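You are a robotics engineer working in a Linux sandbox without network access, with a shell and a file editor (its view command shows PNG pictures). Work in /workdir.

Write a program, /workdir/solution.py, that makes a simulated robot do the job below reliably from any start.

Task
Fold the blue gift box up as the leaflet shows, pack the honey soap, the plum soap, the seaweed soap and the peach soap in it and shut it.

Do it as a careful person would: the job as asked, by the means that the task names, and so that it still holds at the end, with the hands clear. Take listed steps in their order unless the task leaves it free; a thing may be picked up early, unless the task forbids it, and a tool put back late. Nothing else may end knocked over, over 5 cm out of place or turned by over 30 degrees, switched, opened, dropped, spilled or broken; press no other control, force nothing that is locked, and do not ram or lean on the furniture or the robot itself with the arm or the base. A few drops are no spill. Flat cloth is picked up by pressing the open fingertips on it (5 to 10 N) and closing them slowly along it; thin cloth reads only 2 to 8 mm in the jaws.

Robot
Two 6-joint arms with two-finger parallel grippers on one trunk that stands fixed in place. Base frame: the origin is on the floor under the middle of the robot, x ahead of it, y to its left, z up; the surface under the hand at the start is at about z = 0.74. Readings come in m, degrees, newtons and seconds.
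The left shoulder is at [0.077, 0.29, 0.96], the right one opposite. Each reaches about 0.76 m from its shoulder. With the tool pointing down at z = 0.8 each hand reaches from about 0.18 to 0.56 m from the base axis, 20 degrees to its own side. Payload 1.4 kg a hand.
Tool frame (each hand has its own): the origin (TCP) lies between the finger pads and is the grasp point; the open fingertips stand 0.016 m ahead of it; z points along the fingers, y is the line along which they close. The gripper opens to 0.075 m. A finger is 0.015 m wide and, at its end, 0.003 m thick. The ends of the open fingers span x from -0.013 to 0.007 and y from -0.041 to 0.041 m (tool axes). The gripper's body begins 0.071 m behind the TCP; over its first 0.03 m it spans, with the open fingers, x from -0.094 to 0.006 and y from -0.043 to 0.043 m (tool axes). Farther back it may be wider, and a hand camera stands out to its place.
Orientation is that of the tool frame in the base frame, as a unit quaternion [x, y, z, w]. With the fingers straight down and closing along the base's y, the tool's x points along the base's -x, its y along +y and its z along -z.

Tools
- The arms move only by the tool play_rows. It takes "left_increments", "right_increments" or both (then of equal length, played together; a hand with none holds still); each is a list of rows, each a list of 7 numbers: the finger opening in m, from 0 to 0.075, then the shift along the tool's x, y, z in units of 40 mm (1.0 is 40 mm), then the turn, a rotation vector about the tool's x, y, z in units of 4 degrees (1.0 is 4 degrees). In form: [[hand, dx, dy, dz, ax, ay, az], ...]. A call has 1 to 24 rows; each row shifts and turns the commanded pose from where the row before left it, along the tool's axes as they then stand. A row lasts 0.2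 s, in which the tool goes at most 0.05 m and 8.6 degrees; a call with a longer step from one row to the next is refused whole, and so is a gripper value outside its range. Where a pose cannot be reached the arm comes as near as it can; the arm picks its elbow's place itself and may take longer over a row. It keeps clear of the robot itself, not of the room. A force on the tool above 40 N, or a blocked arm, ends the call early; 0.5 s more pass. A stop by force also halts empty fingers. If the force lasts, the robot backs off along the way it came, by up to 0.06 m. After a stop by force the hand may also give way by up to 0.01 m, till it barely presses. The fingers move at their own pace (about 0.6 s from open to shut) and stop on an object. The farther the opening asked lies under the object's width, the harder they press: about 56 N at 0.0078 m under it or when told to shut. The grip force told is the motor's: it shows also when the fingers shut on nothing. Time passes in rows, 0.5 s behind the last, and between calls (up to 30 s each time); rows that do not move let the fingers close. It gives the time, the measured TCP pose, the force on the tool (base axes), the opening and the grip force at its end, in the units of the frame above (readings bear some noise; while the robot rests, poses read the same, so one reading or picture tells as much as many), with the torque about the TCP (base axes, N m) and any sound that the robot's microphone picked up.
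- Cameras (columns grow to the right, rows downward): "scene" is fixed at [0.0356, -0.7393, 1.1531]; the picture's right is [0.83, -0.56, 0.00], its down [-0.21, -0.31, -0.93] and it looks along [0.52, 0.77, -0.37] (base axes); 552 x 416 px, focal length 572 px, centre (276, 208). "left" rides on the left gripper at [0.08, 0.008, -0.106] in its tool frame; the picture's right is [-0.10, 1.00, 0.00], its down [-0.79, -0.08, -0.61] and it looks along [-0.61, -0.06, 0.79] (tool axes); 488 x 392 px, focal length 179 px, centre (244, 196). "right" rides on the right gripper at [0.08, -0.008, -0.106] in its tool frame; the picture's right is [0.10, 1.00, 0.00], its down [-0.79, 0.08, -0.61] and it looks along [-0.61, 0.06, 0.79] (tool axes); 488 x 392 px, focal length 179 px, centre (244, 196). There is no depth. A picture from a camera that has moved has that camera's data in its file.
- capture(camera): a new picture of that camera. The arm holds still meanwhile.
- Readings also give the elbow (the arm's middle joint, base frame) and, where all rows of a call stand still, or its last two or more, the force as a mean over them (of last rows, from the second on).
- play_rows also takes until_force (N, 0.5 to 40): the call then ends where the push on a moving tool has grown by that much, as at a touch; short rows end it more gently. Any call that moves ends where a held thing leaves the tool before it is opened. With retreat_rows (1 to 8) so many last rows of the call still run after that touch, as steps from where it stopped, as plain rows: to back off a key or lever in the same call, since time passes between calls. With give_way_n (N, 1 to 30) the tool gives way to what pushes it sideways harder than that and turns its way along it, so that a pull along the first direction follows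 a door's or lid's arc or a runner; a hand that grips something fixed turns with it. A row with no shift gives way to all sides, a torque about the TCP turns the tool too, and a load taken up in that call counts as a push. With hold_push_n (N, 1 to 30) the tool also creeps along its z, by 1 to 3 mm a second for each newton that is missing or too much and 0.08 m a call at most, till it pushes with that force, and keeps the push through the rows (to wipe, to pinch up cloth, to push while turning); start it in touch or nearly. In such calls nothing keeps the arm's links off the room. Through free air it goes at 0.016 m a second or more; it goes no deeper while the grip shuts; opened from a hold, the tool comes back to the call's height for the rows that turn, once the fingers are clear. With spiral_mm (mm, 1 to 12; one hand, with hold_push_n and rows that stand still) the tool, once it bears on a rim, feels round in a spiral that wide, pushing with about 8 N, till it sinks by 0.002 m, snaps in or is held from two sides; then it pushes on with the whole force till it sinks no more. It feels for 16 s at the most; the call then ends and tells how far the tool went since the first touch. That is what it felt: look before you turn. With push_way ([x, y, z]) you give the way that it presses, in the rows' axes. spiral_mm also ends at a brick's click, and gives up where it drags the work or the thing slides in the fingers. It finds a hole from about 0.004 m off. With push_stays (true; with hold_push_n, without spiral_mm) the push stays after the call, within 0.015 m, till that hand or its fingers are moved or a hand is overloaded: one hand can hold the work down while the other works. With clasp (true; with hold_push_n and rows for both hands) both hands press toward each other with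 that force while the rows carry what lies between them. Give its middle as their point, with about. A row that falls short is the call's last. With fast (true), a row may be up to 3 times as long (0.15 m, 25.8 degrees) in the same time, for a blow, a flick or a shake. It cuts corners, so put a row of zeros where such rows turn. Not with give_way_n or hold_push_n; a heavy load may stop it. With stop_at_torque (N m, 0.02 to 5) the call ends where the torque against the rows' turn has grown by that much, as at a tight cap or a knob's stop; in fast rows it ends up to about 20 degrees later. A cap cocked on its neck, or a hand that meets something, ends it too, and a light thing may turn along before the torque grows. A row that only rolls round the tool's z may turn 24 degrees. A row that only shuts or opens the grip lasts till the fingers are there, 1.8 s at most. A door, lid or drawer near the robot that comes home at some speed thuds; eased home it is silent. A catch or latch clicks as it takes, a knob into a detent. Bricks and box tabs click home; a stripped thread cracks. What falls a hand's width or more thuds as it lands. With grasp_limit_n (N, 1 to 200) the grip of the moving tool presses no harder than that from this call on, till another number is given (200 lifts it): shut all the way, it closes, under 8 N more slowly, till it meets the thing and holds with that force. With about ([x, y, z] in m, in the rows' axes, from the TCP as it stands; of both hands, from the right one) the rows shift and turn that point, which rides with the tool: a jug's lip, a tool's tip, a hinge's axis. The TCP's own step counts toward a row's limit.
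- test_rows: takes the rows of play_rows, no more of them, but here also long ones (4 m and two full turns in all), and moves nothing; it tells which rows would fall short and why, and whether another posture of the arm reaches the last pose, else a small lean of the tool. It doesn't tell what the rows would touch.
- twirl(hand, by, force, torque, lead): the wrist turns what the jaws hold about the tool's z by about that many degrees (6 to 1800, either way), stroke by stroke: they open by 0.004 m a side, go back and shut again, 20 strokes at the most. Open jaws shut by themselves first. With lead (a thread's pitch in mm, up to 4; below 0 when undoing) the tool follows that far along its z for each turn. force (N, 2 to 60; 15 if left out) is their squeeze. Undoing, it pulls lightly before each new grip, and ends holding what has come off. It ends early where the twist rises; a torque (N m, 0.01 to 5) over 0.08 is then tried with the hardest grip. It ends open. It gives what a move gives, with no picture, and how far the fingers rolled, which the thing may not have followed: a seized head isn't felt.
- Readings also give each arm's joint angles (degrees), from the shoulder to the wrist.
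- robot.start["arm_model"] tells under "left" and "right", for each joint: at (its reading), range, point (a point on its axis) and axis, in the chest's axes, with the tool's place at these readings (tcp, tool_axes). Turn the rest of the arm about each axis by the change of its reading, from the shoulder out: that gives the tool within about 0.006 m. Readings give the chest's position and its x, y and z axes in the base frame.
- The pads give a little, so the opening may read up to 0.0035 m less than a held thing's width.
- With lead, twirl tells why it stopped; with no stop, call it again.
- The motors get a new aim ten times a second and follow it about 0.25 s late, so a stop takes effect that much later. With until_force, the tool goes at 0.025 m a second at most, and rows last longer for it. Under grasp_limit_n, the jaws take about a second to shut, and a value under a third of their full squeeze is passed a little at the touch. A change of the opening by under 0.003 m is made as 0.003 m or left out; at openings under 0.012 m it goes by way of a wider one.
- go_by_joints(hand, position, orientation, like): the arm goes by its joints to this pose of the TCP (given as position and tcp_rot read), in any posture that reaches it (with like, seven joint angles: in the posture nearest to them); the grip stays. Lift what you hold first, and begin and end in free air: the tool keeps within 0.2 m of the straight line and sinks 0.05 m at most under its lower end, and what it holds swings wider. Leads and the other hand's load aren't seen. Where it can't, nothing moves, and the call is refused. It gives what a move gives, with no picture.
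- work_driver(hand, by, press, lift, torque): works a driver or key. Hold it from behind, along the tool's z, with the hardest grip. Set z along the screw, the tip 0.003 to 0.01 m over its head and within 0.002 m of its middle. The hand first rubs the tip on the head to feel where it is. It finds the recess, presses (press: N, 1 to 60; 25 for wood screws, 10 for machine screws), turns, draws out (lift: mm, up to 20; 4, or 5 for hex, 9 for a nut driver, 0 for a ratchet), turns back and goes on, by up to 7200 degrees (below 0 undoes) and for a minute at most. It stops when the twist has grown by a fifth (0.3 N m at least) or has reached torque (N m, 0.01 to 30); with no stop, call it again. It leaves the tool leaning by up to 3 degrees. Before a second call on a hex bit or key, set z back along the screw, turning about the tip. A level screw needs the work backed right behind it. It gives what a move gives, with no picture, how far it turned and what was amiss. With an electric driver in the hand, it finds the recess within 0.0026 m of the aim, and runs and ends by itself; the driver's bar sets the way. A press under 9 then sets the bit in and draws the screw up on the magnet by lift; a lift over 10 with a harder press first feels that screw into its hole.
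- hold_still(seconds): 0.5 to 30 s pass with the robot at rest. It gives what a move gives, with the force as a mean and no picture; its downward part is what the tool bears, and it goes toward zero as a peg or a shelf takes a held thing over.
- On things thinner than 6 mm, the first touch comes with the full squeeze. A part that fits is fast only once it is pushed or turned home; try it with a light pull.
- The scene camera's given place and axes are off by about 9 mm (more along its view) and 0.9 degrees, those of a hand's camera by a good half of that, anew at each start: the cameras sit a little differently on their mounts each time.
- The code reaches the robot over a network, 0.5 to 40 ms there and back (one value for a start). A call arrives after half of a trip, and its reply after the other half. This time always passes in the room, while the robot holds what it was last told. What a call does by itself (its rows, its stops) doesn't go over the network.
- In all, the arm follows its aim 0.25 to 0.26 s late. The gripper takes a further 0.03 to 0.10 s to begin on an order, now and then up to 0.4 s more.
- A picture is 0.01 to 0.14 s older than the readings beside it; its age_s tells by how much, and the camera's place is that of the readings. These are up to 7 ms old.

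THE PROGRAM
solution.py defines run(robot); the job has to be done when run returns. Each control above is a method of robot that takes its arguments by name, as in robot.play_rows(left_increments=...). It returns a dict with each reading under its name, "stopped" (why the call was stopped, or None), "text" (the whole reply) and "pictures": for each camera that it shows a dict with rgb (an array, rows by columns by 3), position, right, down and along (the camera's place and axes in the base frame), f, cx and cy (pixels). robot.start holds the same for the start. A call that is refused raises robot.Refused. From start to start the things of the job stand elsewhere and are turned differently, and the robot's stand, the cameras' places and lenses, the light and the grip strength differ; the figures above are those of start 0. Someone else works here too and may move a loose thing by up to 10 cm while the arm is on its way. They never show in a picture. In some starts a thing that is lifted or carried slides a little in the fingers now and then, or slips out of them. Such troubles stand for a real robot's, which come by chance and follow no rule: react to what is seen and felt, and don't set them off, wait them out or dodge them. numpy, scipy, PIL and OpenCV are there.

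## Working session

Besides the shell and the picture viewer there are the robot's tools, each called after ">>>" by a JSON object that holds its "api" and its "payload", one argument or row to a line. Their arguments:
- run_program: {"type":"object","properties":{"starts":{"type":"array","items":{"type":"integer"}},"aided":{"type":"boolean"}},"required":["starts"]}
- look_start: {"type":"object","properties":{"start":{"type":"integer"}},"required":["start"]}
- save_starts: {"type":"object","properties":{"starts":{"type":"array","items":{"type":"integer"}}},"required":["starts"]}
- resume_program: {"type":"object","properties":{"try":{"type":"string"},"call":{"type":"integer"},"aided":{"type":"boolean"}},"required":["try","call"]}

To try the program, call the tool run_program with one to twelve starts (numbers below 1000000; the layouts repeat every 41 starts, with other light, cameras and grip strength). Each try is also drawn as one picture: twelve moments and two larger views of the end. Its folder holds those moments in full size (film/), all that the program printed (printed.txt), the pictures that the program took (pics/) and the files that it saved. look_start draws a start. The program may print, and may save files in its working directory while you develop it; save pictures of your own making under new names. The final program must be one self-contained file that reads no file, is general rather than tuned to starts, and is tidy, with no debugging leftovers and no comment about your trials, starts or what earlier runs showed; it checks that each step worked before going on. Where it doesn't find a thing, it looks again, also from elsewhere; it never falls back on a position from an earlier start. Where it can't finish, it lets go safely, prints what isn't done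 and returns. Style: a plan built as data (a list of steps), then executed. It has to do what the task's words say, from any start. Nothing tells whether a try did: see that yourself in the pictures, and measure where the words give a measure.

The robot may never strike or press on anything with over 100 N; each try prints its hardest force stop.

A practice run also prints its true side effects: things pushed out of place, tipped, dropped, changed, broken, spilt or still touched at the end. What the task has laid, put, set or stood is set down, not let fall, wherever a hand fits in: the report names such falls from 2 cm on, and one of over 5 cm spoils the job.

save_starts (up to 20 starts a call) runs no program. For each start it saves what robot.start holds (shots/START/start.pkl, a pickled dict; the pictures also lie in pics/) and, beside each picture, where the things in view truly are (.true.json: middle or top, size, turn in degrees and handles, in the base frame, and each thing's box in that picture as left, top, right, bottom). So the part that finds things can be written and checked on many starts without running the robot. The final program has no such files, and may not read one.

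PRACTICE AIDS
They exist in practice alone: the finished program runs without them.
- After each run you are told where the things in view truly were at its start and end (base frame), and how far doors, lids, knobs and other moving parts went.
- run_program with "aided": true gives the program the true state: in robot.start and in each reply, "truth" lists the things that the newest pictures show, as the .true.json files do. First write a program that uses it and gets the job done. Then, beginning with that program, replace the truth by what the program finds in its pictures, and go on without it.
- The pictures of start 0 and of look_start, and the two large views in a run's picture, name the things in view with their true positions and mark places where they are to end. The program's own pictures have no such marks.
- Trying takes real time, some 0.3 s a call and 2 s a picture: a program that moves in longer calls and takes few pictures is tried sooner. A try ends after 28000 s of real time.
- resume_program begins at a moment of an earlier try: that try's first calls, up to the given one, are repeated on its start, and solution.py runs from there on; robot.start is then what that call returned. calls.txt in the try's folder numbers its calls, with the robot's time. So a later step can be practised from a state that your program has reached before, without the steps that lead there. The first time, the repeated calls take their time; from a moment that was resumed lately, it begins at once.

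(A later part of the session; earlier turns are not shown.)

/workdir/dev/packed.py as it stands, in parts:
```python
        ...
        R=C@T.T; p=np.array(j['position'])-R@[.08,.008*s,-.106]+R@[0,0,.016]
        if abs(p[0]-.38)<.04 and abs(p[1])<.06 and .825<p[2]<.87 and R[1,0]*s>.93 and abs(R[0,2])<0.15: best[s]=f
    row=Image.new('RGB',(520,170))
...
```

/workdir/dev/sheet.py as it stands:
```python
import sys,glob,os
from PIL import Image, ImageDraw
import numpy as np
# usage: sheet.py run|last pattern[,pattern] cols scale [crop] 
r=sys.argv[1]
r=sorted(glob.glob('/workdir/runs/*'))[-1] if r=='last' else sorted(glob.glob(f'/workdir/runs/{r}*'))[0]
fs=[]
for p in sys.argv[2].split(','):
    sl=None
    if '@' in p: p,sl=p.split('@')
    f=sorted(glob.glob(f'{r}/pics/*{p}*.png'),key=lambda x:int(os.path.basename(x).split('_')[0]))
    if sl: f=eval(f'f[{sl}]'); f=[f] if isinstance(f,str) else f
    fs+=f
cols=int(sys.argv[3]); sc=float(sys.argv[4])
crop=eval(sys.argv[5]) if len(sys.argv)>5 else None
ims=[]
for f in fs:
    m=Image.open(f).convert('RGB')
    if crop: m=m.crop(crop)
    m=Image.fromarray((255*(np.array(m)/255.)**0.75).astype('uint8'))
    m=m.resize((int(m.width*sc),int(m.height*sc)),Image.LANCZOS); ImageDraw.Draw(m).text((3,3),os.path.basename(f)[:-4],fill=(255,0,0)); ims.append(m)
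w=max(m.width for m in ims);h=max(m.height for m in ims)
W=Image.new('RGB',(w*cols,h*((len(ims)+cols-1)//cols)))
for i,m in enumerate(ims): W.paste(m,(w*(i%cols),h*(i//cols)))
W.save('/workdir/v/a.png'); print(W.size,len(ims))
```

View /workdir/v/a.png

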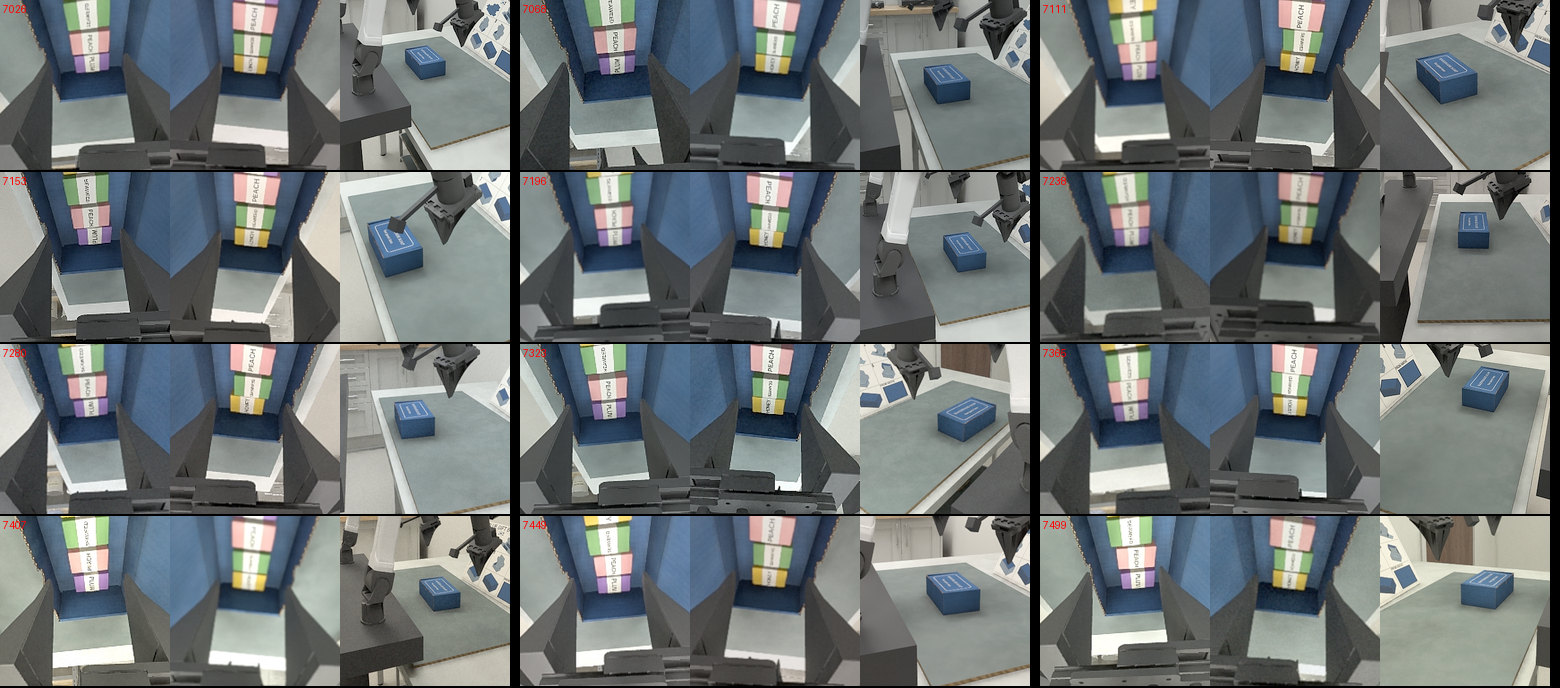

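>>> {"api": "run_program", "payload": {
  "starts": [8065,8107,8151,8193,8236,8280]
}}

```text
start 8065: the program ran to its end; ended at 811 s after 523 calls; force stops 0; side effects: none; picture: runs/127_start8065/film.png
truly, at the start (base frame, m): blue gift box middle [0.444, 0.04, 0.75], turned -90.0 degrees; honey soap middle [0.339, 0.282, 0.758], turned 111.0 degrees; blue gift box inside top [0.448, 0.04, 0.751], turned -90.0 degrees; plum soap middle [0.623, -0.188, 0.758], turned 151.0 degrees; seaweed soap middle [0.357, 0.396, 0.758], turned -113.0 degrees; peach soap middle [0.358, -0.228, 0.758], turned -102.0 degrees; blue gift box left front ear middle [0.36, 0.158, 0.75], turned to -0.0 degrees (shut 90.0, open 0.0); blue gift box right front ear middle [0.36, -0.078, 0.75], turned to -0.0 degrees (shut 90.0, open 0.0); blue gift box front wall middle [0.358, 0.04, 0.75], turned to 0.0 degrees (shut 90.0, open 0.0); blue gift box left outer wall middle [0.444, 0.166, 0.75], turned to 0.0 degrees (shut 90.0, open 0.0); blue gift box left wall top middle [0.444, 0.198, 0.75], turned to -0.0 degrees (shut 90.0, open 0.0); blue gift box left inner wall middle [0.444, 0.23, 0.75], turned to -0.0 degrees (shut 90.0, open 0.0); blue gift box right outer wall middle [0.444, -0.086, 0.75], turned to 0.0 degrees (shut 90.0, open 0.0); blue gift box right wall top middle [0.444, -0.118, 0.75], turned to -0.0 degrees (shut 90.0, open 0.0); blue gift box right inner wall middle [0.444, -0.15, 0.75], turned to -0.0 degrees (shut 90.0, open 0.0); blue gift box left back ear middle [0.528, 0.158, 0.75], turned to 0.0 degrees (shut 90.0, open 0.0)
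truly, at the end (base frame, m): blue gift box right wall top middle [0.385, -0.094, 0.81], turned to 87.2 degrees (shut 90.0, open 0.0); blue gift box left wall top middle [0.387, 0.093, 0.81], turned to 86.0 degrees (shut 90.0, open 0.0); blue gift box right outer wall middle [0.385, -0.096, 0.78], turned to 89.6 degrees (shut 90.0, open 0.0); blue gift box right lid wing middle [0.385, -0.088, 0.785], turned to 89.5 degrees (shut 90.0, open 0.0); blue gift box left outer wall middle [0.387, 0.096, 0.78], turned to 89.6 degrees (shut 90.0, open 0.0); blue gift box right inner wall middle [0.385, -0.091, 0.781], turned to 92.1 degrees (shut 90.0, open 0.0); blue gift box left lid wing middle [0.386, 0.087, 0.785], turned to 89.2 degrees (shut 90.0, open 0.0); blue gift box left inner wall middle [0.387, 0.09, 0.781], turned to 93.3 degrees (shut 90.0, open 0.0); blue gift box lid middle [0.386, 0.0, 0.808], turned to 91.5 degrees (shut 90.0, open 0.0); blue gift box back wall middle [0.441, -0.001, 0.78], turned to 90.7 degrees (shut 90.0, open 0.0); gift box work board middle [0.528, 0.04, 0.744], turned -90.0 degrees; blue gift box tuck flap middle [0.332, 0.0, 0.779], turned to 88.0 degrees (shut 90.0, open 0.0); blue gift box front wall middle [0.329, 0.0, 0.78], turned to 89.3 degrees (shut 90.0, open 0.0)
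truly, parts that move: blue gift box left front ear turns from 90 (shut) to 0 (open) degrees: -0 at the start, -77.6 to 172 on the way, 89.5 at the end; blue gift box right front ear turns from 90 (shut) to 0 (open) degrees: -0 at the start, -77.6 to 172 on the way, 89.5 at the end; blue gift box front wall turns from 90 (shut) to 0 (open) degrees: 0 at the start, 0 to 165.4 on the way, 89.3 at the end; blue gift box left outer wall turns from 90 (shut) to 0 (open) degrees: 0 at the start, 0 to 90.5 on the way, 89.6 at the end; blue gift box left wall top turns from 90 (shut) to 0 (open) degrees: -0 at the start, -0.2 to 87.3 on the way, 86 at the end; blue gift box left inner wall turns from 90 (shut) to 0 (open) degrees: -0 at the start, -0 to 135.7 on the way, 93.3 at the end; blue gift box right outer wall turns from 90 (shut) to 0 (open) degrees: 0 at the start, 0 to 90.5 on the way, 89.6 at the end; blue gift box right wall top turns from 90 (shut) to 0 (open) degrees: -0 at the start, -0.2 to 88.4 on the way, 87.2 at the end
The box is folded, packed and shut.

start 8107: the program ran to its end; ended at 864 s after 564 calls; force stops 0; side effects: none; picture: runs/127_start8107/film.png
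truly, at the start (base frame, m): blue gift box middle [0.394, -0.01, 0.75], turned -90.0 degrees; honey soap middle [0.542, 0.276, 0.758], turned -6.0 degrees; blue gift box inside top [0.398, -0.01, 0.751], turned -90.0 degrees; plum soap middle [0.467, -0.278, 0.758], turned -79.0 degrees; seaweed soap middle [0.293, 0.25, 0.758], turned 130.0 degrees; peach soap middle [0.294, -0.324, 0.758], turned -108.0 degrees; blue gift box left front ear middle [0.31, 0.108, 0.75], turned to -0.0 degrees (shut 90.0, open 0.0); blue gift box left outer wall middle [0.394, 0.116, 0.75], turned to 0.0 degrees (shut 90.0, open 0.0); blue gift box left wall top middle [0.394, 0.148, 0.75], turned to -0.0 degrees (shut 90.0, open 0.0); blue gift box right front ear middle [0.31, -0.128, 0.75], turned to -0.0 degrees (shut 90.0, open 0.0); blue gift box left inner wall middle [0.394, 0.18, 0.75], turned to -0.0 degrees (shut 90.0, open 0.0); blue gift box front wall middle [0.308, -0.01, 0.75], turned to 0.0 degrees (shut 90.0, open 0.0); blue gift box right outer wall middle [0.394, -0.136, 0.75], turned to 0.0 degrees (shut 90.0, open 0.0); blue gift box right wall top middle [0.394, -0.168, 0.75], turned to -0.0 degrees (shut 90.0, open 0.0); blue gift box right inner wall middle [0.394, -0.2, 0.75], turned to -0.0 degrees (shut 90.0, open 0.0); blue gift box left back ear middle [0.478, 0.108, 0.75], turned to 0.0 degrees (shut 90.0, open 0.0)
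truly, at the end (base frame, m): blue gift box right wall top middle [0.391, -0.095, 0.81], turned to 94.0 degrees (shut 90.0, open 0.0); blue gift box left wall top middle [0.39, 0.092, 0.81], turned to 87.2 degrees (shut 90.0, open 0.0); blue gift box right outer wall middle [0.391, -0.097, 0.78], turned to 89.6 degrees (shut 90.0, open 0.0); blue gift box right lid wing middle [0.391, -0.089, 0.785], turned to 89.0 degrees (shut 90.0, open 0.0); blue gift box right inner wall middle [0.391, -0.092, 0.78], turned to 85.3 degrees (shut 90.0, open 0.0); blue gift box left outer wall middle [0.39, 0.095, 0.78], turned to 89.6 degrees (shut 90.0, open 0.0); blue gift box left lid wing middle [0.39, 0.086, 0.785], turned to 89.8 degrees (shut 90.0, open 0.0); blue gift box left inner wall middle [0.39, 0.09, 0.781], turned to 92.1 degrees (shut 90.0, open 0.0); blue gift box lid middle [0.391, -0.001, 0.808], turned to 91.5 degrees (shut 90.0, open 0.0); gift box work board middle [0.478, -0.01, 0.744], turned -90.0 degrees; blue gift box tuck flap middle [0.336, -0.002, 0.779], turned to 88.0 degrees (shut 90.0, open 0.0); blue gift box front wall middle [0.334, -0.002, 0.78], turned to 89.3 degrees (shut 90.0, open 0.0)
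truly, parts that move: blue gift box left front ear turns from 90 (shut) to 0 (open) degrees: -0 at the start, -77.5 to 172 on the way, 89.5 at the end; blue gift box left outer wall turns from 90 (shut) to 0 (open) degrees: 0 at the start, 0 to 90.5 on the way, 89.6 at the end; blue gift box left wall top turns from 90 (shut) to 0 (open) degrees: -0 at the start, -0.5 to 89.1 on the way, 87.2 at the end; blue gift box right front ear turns from 90 (shut) to 0 (open) degrees: -0 at the start, -77.5 to 172 on the way, 89.5 at the end; blue gift box left inner wall turns from 90 (shut) to 0 (open) degrees: -0 at the start, -0 to 126.9 on the way, 92.1 at the end; blue gift box front wall turns from 90 (shut) to 0 (open) degrees: 0 at the start, 0 to 165.4 on the way, 89.3 at the end; blue gift box right outer wall turns from 90 (shut) to 0 (open) degrees: 0 at the start, 0 to 90.5 on the way, 89.6 at the end; blue gift box right wall top turns from 90 (shut) to 0 (open) degrees: -0 at the start, -0.2 to 96.3 on the way, 94 at the end
Trying to fold the wings and the tuck, and shut the lid, the left wing stands at 40 degrees.
The box is folded, packed and shut.

start 8151: the program ran to its end; ended at 789 s after 508 calls; force stops 0; side effects: none; picture: runs/127_start8151/film.png
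truly, at the start (base frame, m): blue gift box middle [0.444, 0.04, 0.75], turned -90.0 degrees; honey soap middle [0.587, 0.412, 0.758], turned -46.0 degrees; blue gift box inside top [0.448, 0.04, 0.751], turned -90.0 degrees; plum soap middle [0.414, -0.22, 0.758], turned 41.0 degrees; seaweed soap middle [0.415, 0.409, 0.758], turned 8.0 degrees; peach soap middle [0.613, -0.203, 0.758], turned -85.0 degrees; blue gift box left front ear middle [0.36, 0.158, 0.75], turned to -0.0 degrees (shut 90.0, open 0.0); blue gift box right front ear middle [0.36, -0.078, 0.75], turned to -0.0 degrees (shut 90.0, open 0.0); blue gift box left outer wall middle [0.444, 0.166, 0.75], turned to 0.0 degrees (shut 90.0, open 0.0); blue gift box left wall top middle [0.444, 0.198, 0.75], turned to -0.0 degrees (shut 90.0, open 0.0); blue gift box left inner wall middle [0.444, 0.23, 0.75], turned to -0.0 degrees (shut 90.0, open 0.0); blue gift box front wall middle [0.358, 0.04, 0.75], turned to 0.0 degrees (shut 90.0, open 0.0); blue gift box right outer wall middle [0.444, -0.086, 0.75], turned to 0.0 degrees (shut 90.0, open 0.0); blue gift box left back ear middle [0.528, 0.158, 0.75], turned to 0.0 degrees (shut 90.0, open 0.0); blue gift box right wall top middle [0.444, -0.118, 0.75], turned to -0.0 degrees (shut 90.0, open 0.0); blue gift box right inner wall middle [0.444, -0.15, 0.75], turned to -0.0 degrees (shut 90.0, open 0.0)
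truly, at the end (base frame, m): blue gift box left wall top middle [0.394, 0.094, 0.81], turned to 86.1 degrees (shut 90.0, open 0.0); blue gift box right wall top middle [0.391, -0.093, 0.81], turned to 87.7 degrees (shut 90.0, open 0.0); blue gift box left outer wall middle [0.394, 0.096, 0.78], turned to 89.6 degrees (shut 90.0, open 0.0); blue gift box right outer wall middle [0.391, -0.096, 0.78], turned to 89.6 degrees (shut 90.0, open 0.0); blue gift box left lid wing middle [0.394, 0.088, 0.785], turned to 90.3 degrees (shut 90.0, open 0.0); blue gift box left inner wall middle [0.394, 0.091, 0.781], turned to 93.2 degrees (shut 90.0, open 0.0); blue gift box right lid wing middle [0.391, -0.087, 0.785], turned to 89.6 degrees (shut 90.0, open 0.0); blue gift box right inner wall middle [0.391, -0.09, 0.781], turned to 91.6 degrees (shut 90.0, open 0.0); blue gift box lid middle [0.393, 0.0, 0.808], turned to 91.5 degrees (shut 90.0, open 0.0); gift box work board middle [0.528, 0.04, 0.744], turned -90.0 degrees; blue gift box tuck flap middle [0.339, 0.001, 0.779], turned to 88.0 degrees (shut 90.0, open 0.0); blue gift box front wall middle [0.336, 0.001, 0.78], turned to 89.3 degrees (shut 90.0, open 0.0)
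truly, parts that move: blue gift box left front ear turns from 90 (shut) to 0 (open) degrees: -0 at the start, -77.8 to 172 on the way, 89.5 at the end; blue gift box right front ear turns from 90 (shut) to 0 (open) degrees: -0 at the start, -77.8 to 172 on the way, 89.5 at the end; blue gift box left outer wall turns from 90 (shut) to 0 (open) degrees: 0 at the start, 0 to 90.5 on the way, 89.6 at the end; blue gift box left wall top turns from 90 (shut) to 0 (open) degrees: -0 at the start, -0 to 87.3 on the way, 86.1 at the end; blue gift box left inner wall turns from 90 (shut) to 0 (open) degrees: -0 at the start, -0 to 133.9 on the way, 93.2 at the end; blue gift box front wall turns from 90 (shut) to 0 (open) degrees: 0 at the start, 0 to 165.3 on the way, 89.3 at the end; blue gift box right outer wall turns from 90 (shut) to 0 (open) degrees: 0 at the start, 0 to 90.5 on the way, 89.6 at the end; blue gift box left back ear turns from 90 (shut) to 0 (open) degrees: 0 at the start, -3.4 to 172 on the way, 89.5 at the end
The box is folded, packed and shut.

start 8193: the program ran to its end; ended at 854 s after 563 calls; force stops 1, the hardest at 40 N; side effects: none; picture: runs/127_start8193/film.png
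truly, at the start (base frame, m): blue gift box middle [0.34, 0.074, 0.75], turned -103.0 degrees; honey soap middle [0.466, 0.412, 0.758], turned 25.0 degrees; blue gift box inside top [0.344, 0.073, 0.751], turned -103.0 degrees; plum soap middle [0.278, -0.256, 0.758], turned 123.0 degrees; seaweed soap middle [0.331, 0.433, 0.758], turned -143.0 degrees; peach soap middle [0.46, -0.239, 0.758], turned 35.0 degrees; blue gift box right front ear middle [0.231, -0.022, 0.75], turned to -0.0 degrees (shut 90.0, open 0.0); blue gift box right outer wall middle [0.311, -0.049, 0.75], turned to 0.0 degrees (shut 90.0, open 0.0); blue gift box right wall top middle [0.304, -0.08, 0.75], turned to -0.0 degrees (shut 90.0, open 0.0); blue gift box right inner wall middle [0.297, -0.111, 0.75], turned to -0.0 degrees (shut 90.0, open 0.0); blue gift box front wall middle [0.257, 0.094, 0.75], turned to 0.0 degrees (shut 90.0, open 0.0); blue gift box right back ear middle [0.395, -0.06, 0.75], turned to 0.0 degrees (shut 90.0, open 0.0); blue gift box left front ear middle [0.284, 0.208, 0.75], turned to -0.0 degrees (shut 90.0, open 0.0); blue gift box left wall top middle [0.376, 0.228, 0.75], turned to -0.0 degrees (shut 90.0, open 0.0); blue gift box left outer wall middle [0.368, 0.197, 0.75], turned to 0.0 degrees (shut 90.0, open 0.0); blue gift box left inner wall middle [0.383, 0.259, 0.75], turned to -0.0 degrees (shut 90.0, open 0.0)
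truly, at the end (base frame, m): blue gift box left wall top middle [0.381, 0.094, 0.81], turned to 95.1 degrees (shut 90.0, open 0.0); blue gift box right wall top middle [0.37, -0.093, 0.81], turned to 91.9 degrees (shut 90.0, open 0.0); blue gift box left outer wall middle [0.382, 0.096, 0.78], turned to 89.6 degrees (shut 90.0, open 0.0); blue gift box left lid wing middle [0.381, 0.088, 0.785], turned to 89.1 degrees (shut 90.0, open 0.0); blue gift box left inner wall middle [0.381, 0.091, 0.78], turned to 84.2 degrees (shut 90.0, open 0.0); blue gift box right outer wall middle [0.37, -0.096, 0.78], turned to 89.6 degrees (shut 90.0, open 0.0); blue gift box right lid wing middle [0.37, -0.087, 0.785], turned to 89.0 degrees (shut 90.0, open 0.0); blue gift box right inner wall middle [0.37, -0.09, 0.78], turned to 87.4 degrees (shut 90.0, open 0.0); gift box work board middle [0.428, 0.04, 0.744], turned -90.0 degrees; blue gift box lid middle [0.376, 0.0, 0.808], turned to 91.2 degrees (shut 90.0, open 0.0); blue gift box back wall middle [0.431, -0.003, 0.78], turned to 90.9 degrees (shut 90.0, open 0.0); blue gift box tuck flap middle [0.321, 0.004, 0.779], turned to 88.3 degrees (shut 90.0, open 0.0); blue gift box front wall middle [0.319, 0.004, 0.78], turned to 89.3 degrees (shut 90.0, open 0.0); gift box leaflet middle [0.767, 0.053, 0.873], turned -90.0 degrees
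truly, parts that move: blue gift box right front ear turns from 90 (shut) to 0 (open) degrees: -0 at the start, -77.9 to 172 on the way, 89.5 at the end; blue gift box right outer wall turns from 90 (shut) to 0 (open) degrees: 0 at the start, 0 to 90.5 on the way, 89.6 at the end; blue gift box right wall top turns from 90 (shut) to 0 (open) degrees: -0 at the start, -0.2 to 94.5 on the way, 91.9 at the end; blue gift box right inner wall turns from 90 (shut) to 0 (open) degrees: -0 at the start, -0 to 127.3 on the way, 87.4 at the end; blue gift box front wall turns from 90 (shut) to 0 (open) degrees: 0 at the start, 0 to 165.5 on the way, 89.3 at the end; blue gift box right back ear turns from 90 (shut) to 0 (open) degrees: 0 at the start, -1.4 to 172 on the way, 89.5 at the end; blue gift box left front ear turns from 90 (shut) to 0 (open) degrees: -0 at the start, -77.9 to 172 on the way, 89.5 at the end; blue gift box left wall top turns from 90 (shut) to 0 (open) degrees: -0 at the start, -4.1 to 96.8 on the way, 95.1 at the end
The box is folded, packed and shut.

start 8236: the program ran to its end; ended at 831 s after 550 calls; force stops 1, the hardest at 40 N; side effects: none; picture: runs/127_start8236/film.png
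truly, at the start (base frame, m): blue gift box middle [0.459, 0.021, 0.75], turned -104.0 degrees; honey soap middle [0.617, 0.256, 0.758], turned 103.0 degrees; blue gift box inside top [0.463, 0.02, 0.751], turned -104.0 degrees; plum soap middle [0.427, -0.341, 0.758], turned -129.0 degrees; seaweed soap middle [0.408, 0.298, 0.758], turned -1.0 degrees; peach soap middle [0.556, -0.347, 0.758], turned -177.0 degrees; blue gift box right front ear middle [0.348, -0.073, 0.75], turned to -0.0 degrees (shut 90.0, open 0.0); blue gift box front wall middle [0.376, 0.042, 0.75], turned to 0.0 degrees (shut 90.0, open 0.0); blue gift box left front ear middle [0.406, 0.156, 0.75], turned to -0.0 degrees (shut 90.0, open 0.0); blue gift box right wall top middle [0.42, -0.132, 0.75], turned to -0.0 degrees (shut 90.0, open 0.0); blue gift box right inner wall middle [0.412, -0.163, 0.75], turned to -0.0 degrees (shut 90.0, open 0.0); blue gift box right outer wall middle [0.428, -0.101, 0.75], turned to 0.0 degrees (shut 90.0, open 0.0); blue gift box left outer wall middle [0.49, 0.143, 0.75], turned to 0.0 degrees (shut 90.0, open 0.0); blue gift box left wall top middle [0.498, 0.174, 0.75], turned to -0.0 degrees (shut 90.0, open 0.0); blue gift box right back ear middle [0.512, -0.114, 0.75], turned to 0.0 degrees (shut 90.0, open 0.0); blue gift box left inner wall middle [0.506, 0.205, 0.75], turned to -0.0 degrees (shut 90.0, open 0.0)
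truly, at the end (base frame, m): blue gift box left wall top middle [0.382, 0.084, 0.81], turned to 88.8 degrees (shut 90.0, open 0.0); blue gift box right wall top middle [0.387, -0.104, 0.81], turned to 93.2 degrees (shut 90.0, open 0.0); blue gift box left outer wall middle [0.382, 0.086, 0.78], turned to 89.6 degrees (shut 90.0, open 0.0); blue gift box left lid wing middle [0.382, 0.078, 0.785], turned to 89.0 degrees (shut 90.0, open 0.0); blue gift box left inner wall middle [0.383, 0.081, 0.781], turned to 90.5 degrees (shut 90.0, open 0.0); blue gift box right outer wall middle [0.387, -0.106, 0.78], turned to 89.6 degrees (shut 90.0, open 0.0); blue gift box right lid wing middle [0.387, -0.098, 0.785], turned to 89.4 degrees (shut 90.0, open 0.0); blue gift box right inner wall middle [0.387, -0.101, 0.78], turned to 86.1 degrees (shut 90.0, open 0.0); blue gift box lid middle [0.385, -0.01, 0.808], turned to 91.5 degrees (shut 90.0, open 0.0); blue gift box back wall middle [0.441, -0.009, 0.78], turned to 90.7 degrees (shut 90.0, open 0.0); blue gift box front wall middle [0.329, -0.012, 0.78], turned to 89.3 degrees (shut 90.0, open 0.0); gift box work board middle [0.528, -0.01, 0.744], turned -90.0 degrees
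truly, parts that move: blue gift box right front ear turns from 90 (shut) to 0 (open) degrees: -0 at the start, -77.5 to 172 on the way, 89.5 at the end; blue gift box front wall turns from 90 (shut) to 0 (open) degrees: 0 at the start, 0 to 165.3 on the way, 89.3 at the end; blue gift box left front ear turns from 90 (shut) to 0 (open) degrees: -0 at the start, -77.5 to 172 on the way, 89.5 at the end; blue gift box right wall top turns from 90 (shut) to 0 (open) degrees: -0 at the start, -0.4 to 96.1 on the way, 93.2 at the end; blue gift box right inner wall turns from 90 (shut) to 0 (open) degrees: -0 at the start, -0 to 127.8 on the way, 86.1 at the end; blue gift box right outer wall turns from 90 (shut) to 0 (open) degrees: 0 at the start, 0 to 90.5 on the way, 89.6 at the end; blue gift box left outer wall turns from 90 (shut) to 0 (open) degrees: 0 at the start, 0 to 90.5 on the way, 89.6 at the end; blue gift box left wall top turns from 90 (shut) to 0 (open) degrees: -0 at the start, -0.2 to 88.9 on the way, 88.8 at the end
The box is folded, packed and shut.

start 8280: the program ran to its end; ended at 793 s after 517 calls; force stops 0; side effects: none; picture: runs/127_start8280/film.png
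truly, at the start (base frame, m): blue gift box middle [0.393, -0.099, 0.75], turned -73.0 degrees; honey soap middle [0.389, 0.169, 0.758], turned -100.0 degrees; blue gift box inside top [0.397, -0.098, 0.751], turned -73.0 degrees; plum soap middle [0.297, -0.34, 0.758], turned -124.0 degrees; seaweed soap middle [0.566, 0.139, 0.758], turned -2.0 degrees; peach soap middle [0.519, -0.42, 0.758], turned 66.0 degrees; blue gift box right front ear middle [0.347, -0.237, 0.75], turned to -0.0 degrees (shut 90.0, open 0.0); blue gift box left front ear middle [0.278, -0.011, 0.75], turned to -0.0 degrees (shut 90.0, open 0.0); blue gift box left inner wall middle [0.337, 0.083, 0.75], turned to -0.0 degrees (shut 90.0, open 0.0); blue gift box left wall top middle [0.347, 0.052, 0.75], turned to -0.0 degrees (shut 90.0, open 0.0); blue gift box right outer wall middle [0.43, -0.219, 0.75], turned to 0.0 degrees (shut 90.0, open 0.0); blue gift box right wall top middle [0.439, -0.25, 0.75], turned to -0.0 degrees (shut 90.0, open 0.0); blue gift box left outer wall middle [0.356, 0.021, 0.75], turned to 0.0 degrees (shut 90.0, open 0.0); blue gift box right inner wall middle [0.449, -0.281, 0.75], turned to -0.0 degrees (shut 90.0, open 0.0); blue gift box front wall middle [0.311, -0.124, 0.75], turned to 0.0 degrees (shut 90.0, open 0.0); blue gift box right back ear middle [0.508, -0.187, 0.75], turned to 0.0 degrees (shut 90.0, open 0.0)
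truly, at the end (base frame, m): blue gift box right wall top middle [0.381, -0.092, 0.81], turned to 87.0 degrees (shut 90.0, open 0.0); blue gift box left wall top middle [0.393, 0.095, 0.81], turned to 90.6 degrees (shut 90.0, open 0.0); blue gift box right outer wall middle [0.381, -0.094, 0.78], turned to 89.6 degrees (shut 90.0, open 0.0); blue gift box right lid wing middle [0.381, -0.086, 0.785], turned to 90.0 degrees (shut 90.0, open 0.0); blue gift box right inner wall middle [0.381, -0.089, 0.781], turned to 92.3 degrees (shut 90.0, open 0.0); blue gift box left outer wall middle [0.394, 0.097, 0.78], turned to 89.6 degrees (shut 90.0, open 0.0); blue gift box left lid wing middle [0.393, 0.089, 0.785], turned to 89.0 degrees (shut 90.0, open 0.0); blue gift box left inner wall middle [0.393, 0.092, 0.78], turned to 88.7 degrees (shut 90.0, open 0.0); gift box work board middle [0.478, -0.06, 0.744], turned -90.0 degrees; blue gift box lid middle [0.388, 0.002, 0.808], turned to 91.5 degrees (shut 90.0, open 0.0); blue gift box back wall middle [0.443, -0.002, 0.78], turned to 90.7 degrees (shut 90.0, open 0.0); blue gift box tuck flap middle [0.333, 0.005, 0.779], turned to 88.0 degrees (shut 90.0, open 0.0); blue gift box front wall middle [0.331, 0.005, 0.78], turned to 89.4 degrees (shut 90.0, open 0.0); gift box leaflet middle [0.827, -0.124, 0.873], turned -88.0 degrees
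truly, parts that move: blue gift box right front ear turns from 90 (shut) to 0 (open) degrees: -0 at the start, -77.6 to 172 on the way, 89.5 at the end; blue gift box left front ear turns from 90 (shut) to 0 (open) degrees: -0 at the start, -77.6 to 172 on the way, 89.5 at the end; blue gift box left inner wall turns from 90 (shut) to 0 (open) degrees: -0 at the start, -0 to 131.5 on the way, 88.7 at the end; blue gift box left wall top turns from 90 (shut) to 0 (open) degrees: -0 at the start, -0.3 to 91.8 on the way, 90.6 at the end; blue gift box right outer wall turns from 90 (shut) to 0 (open) degrees: 0 at the start, 0 to 90.5 on the way, 89.6 at the end; blue gift box right wall top turns from 90 (shut) to 0 (open) degrees: -0 at the start, -0.2 to 88.4 on the way, 87 at the end; blue gift box left outer wall turns from 90 (shut) to 0 (open) degrees: 0 at the start, 0 to 90.4 on the way, 89.6 at the end; blue gift box right inner wall turns from 90 (shut) to 0 (open) degrees: -0 at the start, -0 to 130.3 on the way, 92.3 at the end
The box is folded, packed and shut.
```

```bash
cd /workdir; cmp solution.py dev/final_125.py && echo same; grep -nE "open\(|truth|pickle|imwrite|imread|np\.(save|load)|TODO|debug" solution.py; grep -nE "^\s*#|print\(|^import|^from" solution.py | cut -c1-140; python dev/packed.py 127
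```

```text
same
1:import math
2:import re
3:from collections import namedtuple
4:from contextlib import suppress
6:import cv2
7:import numpy as np
8:from scipy.spatial.transform import Rotation
285:# The box. Its frame: origin under the middle of the base, x toward the lid, y along the creases of the long walls.
333:# Seeing: the box's edges are matched with those in the pictures.
661:# The soaps: hue, its spread and the least saturation of the wrapping at either side of the white band.
827:# Getting ready
1067:# Folding
1453:# Packing
1565:# Shutting
1724:# The plan
1736:        print('While letting go, %s.' % trouble)
1744:        print('While going aside, %s.' % trouble)
1759:# What to do, its actions, and the actions that come first when it has to be tried again.
1803:            print('Trying to %s, %s.' % (step.name, trouble))
1814:            print('Not done: %s.' % '; '.join(step.name for step in PLAN[done:]))
1816:    print('The box is folded, packed and shut.')
```

View /workdir/v/a.png

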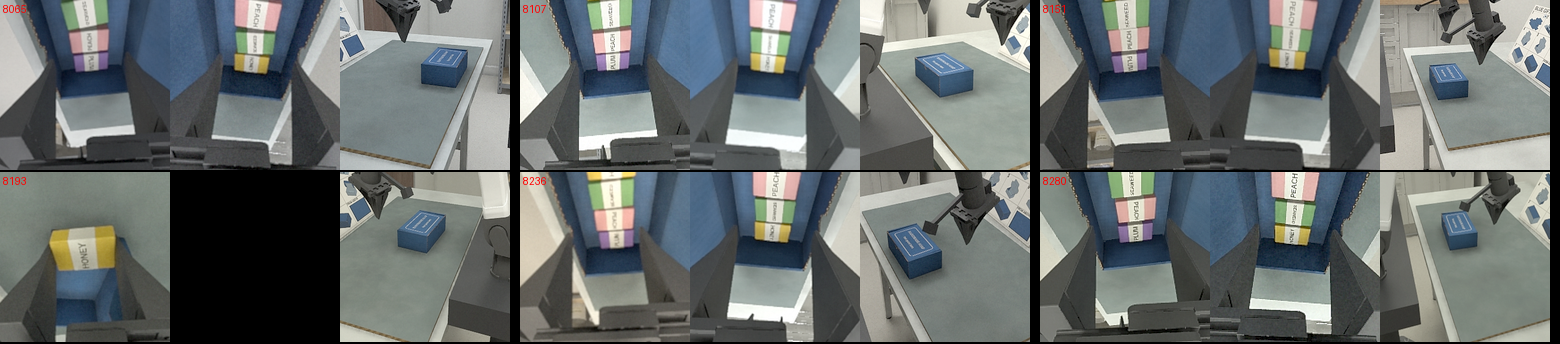

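```bash
cd /workdir; sed -i 's/abs(p\[0\]-.38)<.04/abs(p[0]-.38)<.07/; s/.825<p\[2\]<.87/.81<p[2]<.89/; s/abs(R\[0,2\])<0.15/abs(R[0,2])<0.2/' dev/packed.py; python dev/packed.py 127_start8193; cmp solution.py runs/127_start8193/solution.py && echo final-is-tested
```

```text
final-is-tested
```

View /workdir/v/a.png

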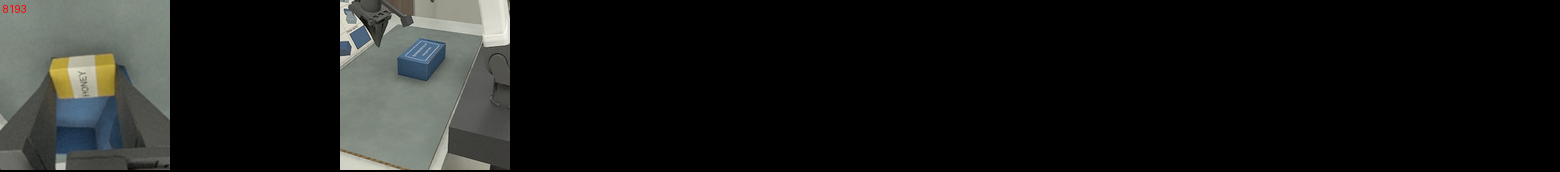

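```bash
cd /workdir; for s in 8193 8236; do ls runs/127_start$s/pics | grep -c png; ls runs/127_start$s/pics | grep png | sort -n | tail -62 | sed 's/.png//; s/_\(.\)[a-z]*/\1/' | tr '\n' ' '; echo; done
```

```text
189
415r 417r 419r 425l 426r 427s 434r 437l 439l 441l 443l 449l 450r 451s 458l 461r 463r 465r 467r 473l 474r 475s 482r 485l 486r 487s 490l 491r 492s 503l 504r 505s 516l 517r 518s 520l 521r 522s 529l 530r 531s 537l 538r 539s 544l 545r 546s 553l 554r 555s 561l 562r 563s 566l 567r 568s 583l 584r 585s 594l 595r 596s 
191
421r 423r 425r 431l 432r 433s 440r 443l 445l 447l 449l 455l 456r 457s 464l 467r 469r 471r 473r 479l 480r 481s 488r 491l 492r 493s 496l 497r 498s 501l 502r 503s 510l 511r 512s 518l 519r 520s 525l 526r 527s 534l 535r 536s 542l 543r 544s 547l 548r 549s 564l 565r 566s 568l 569r 570s 572l 573r 574s 583l 584r 585s 
```

View /workdir/runs/127_start8193/film.png

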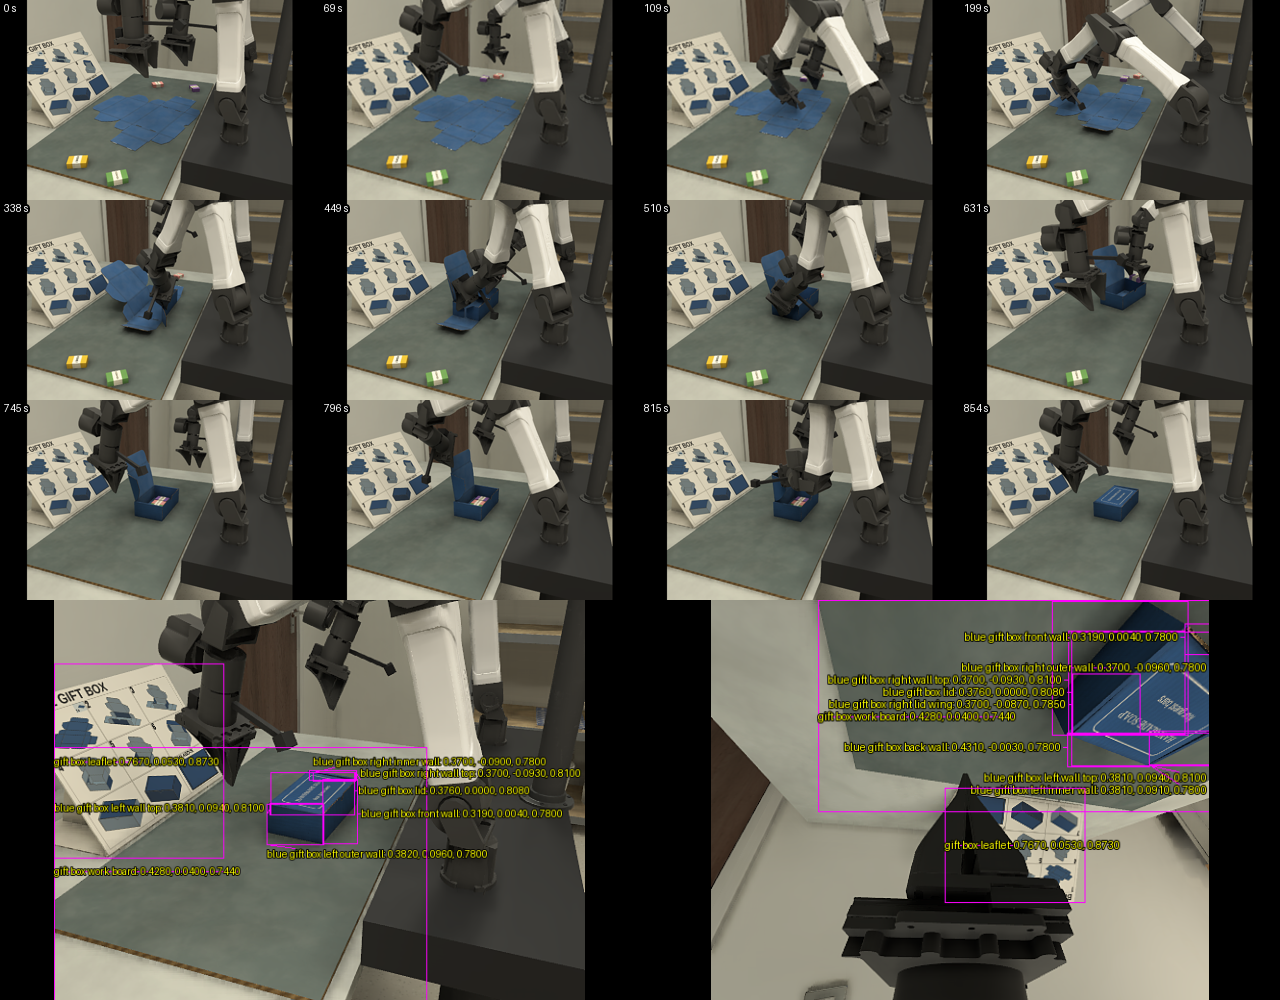

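```bash
cd /workdir; python dev/sheet.py 127_start8193 486_,503_ 2 0.7
```

```text
(682, 274) 2
```

View /workdir/v/a.png

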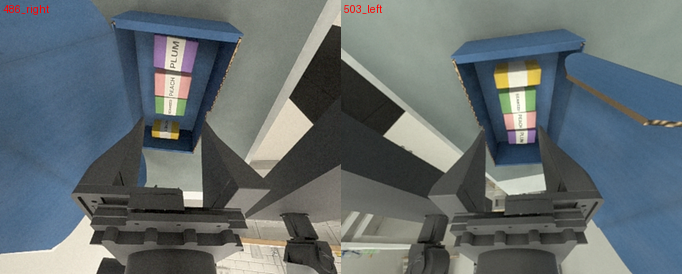

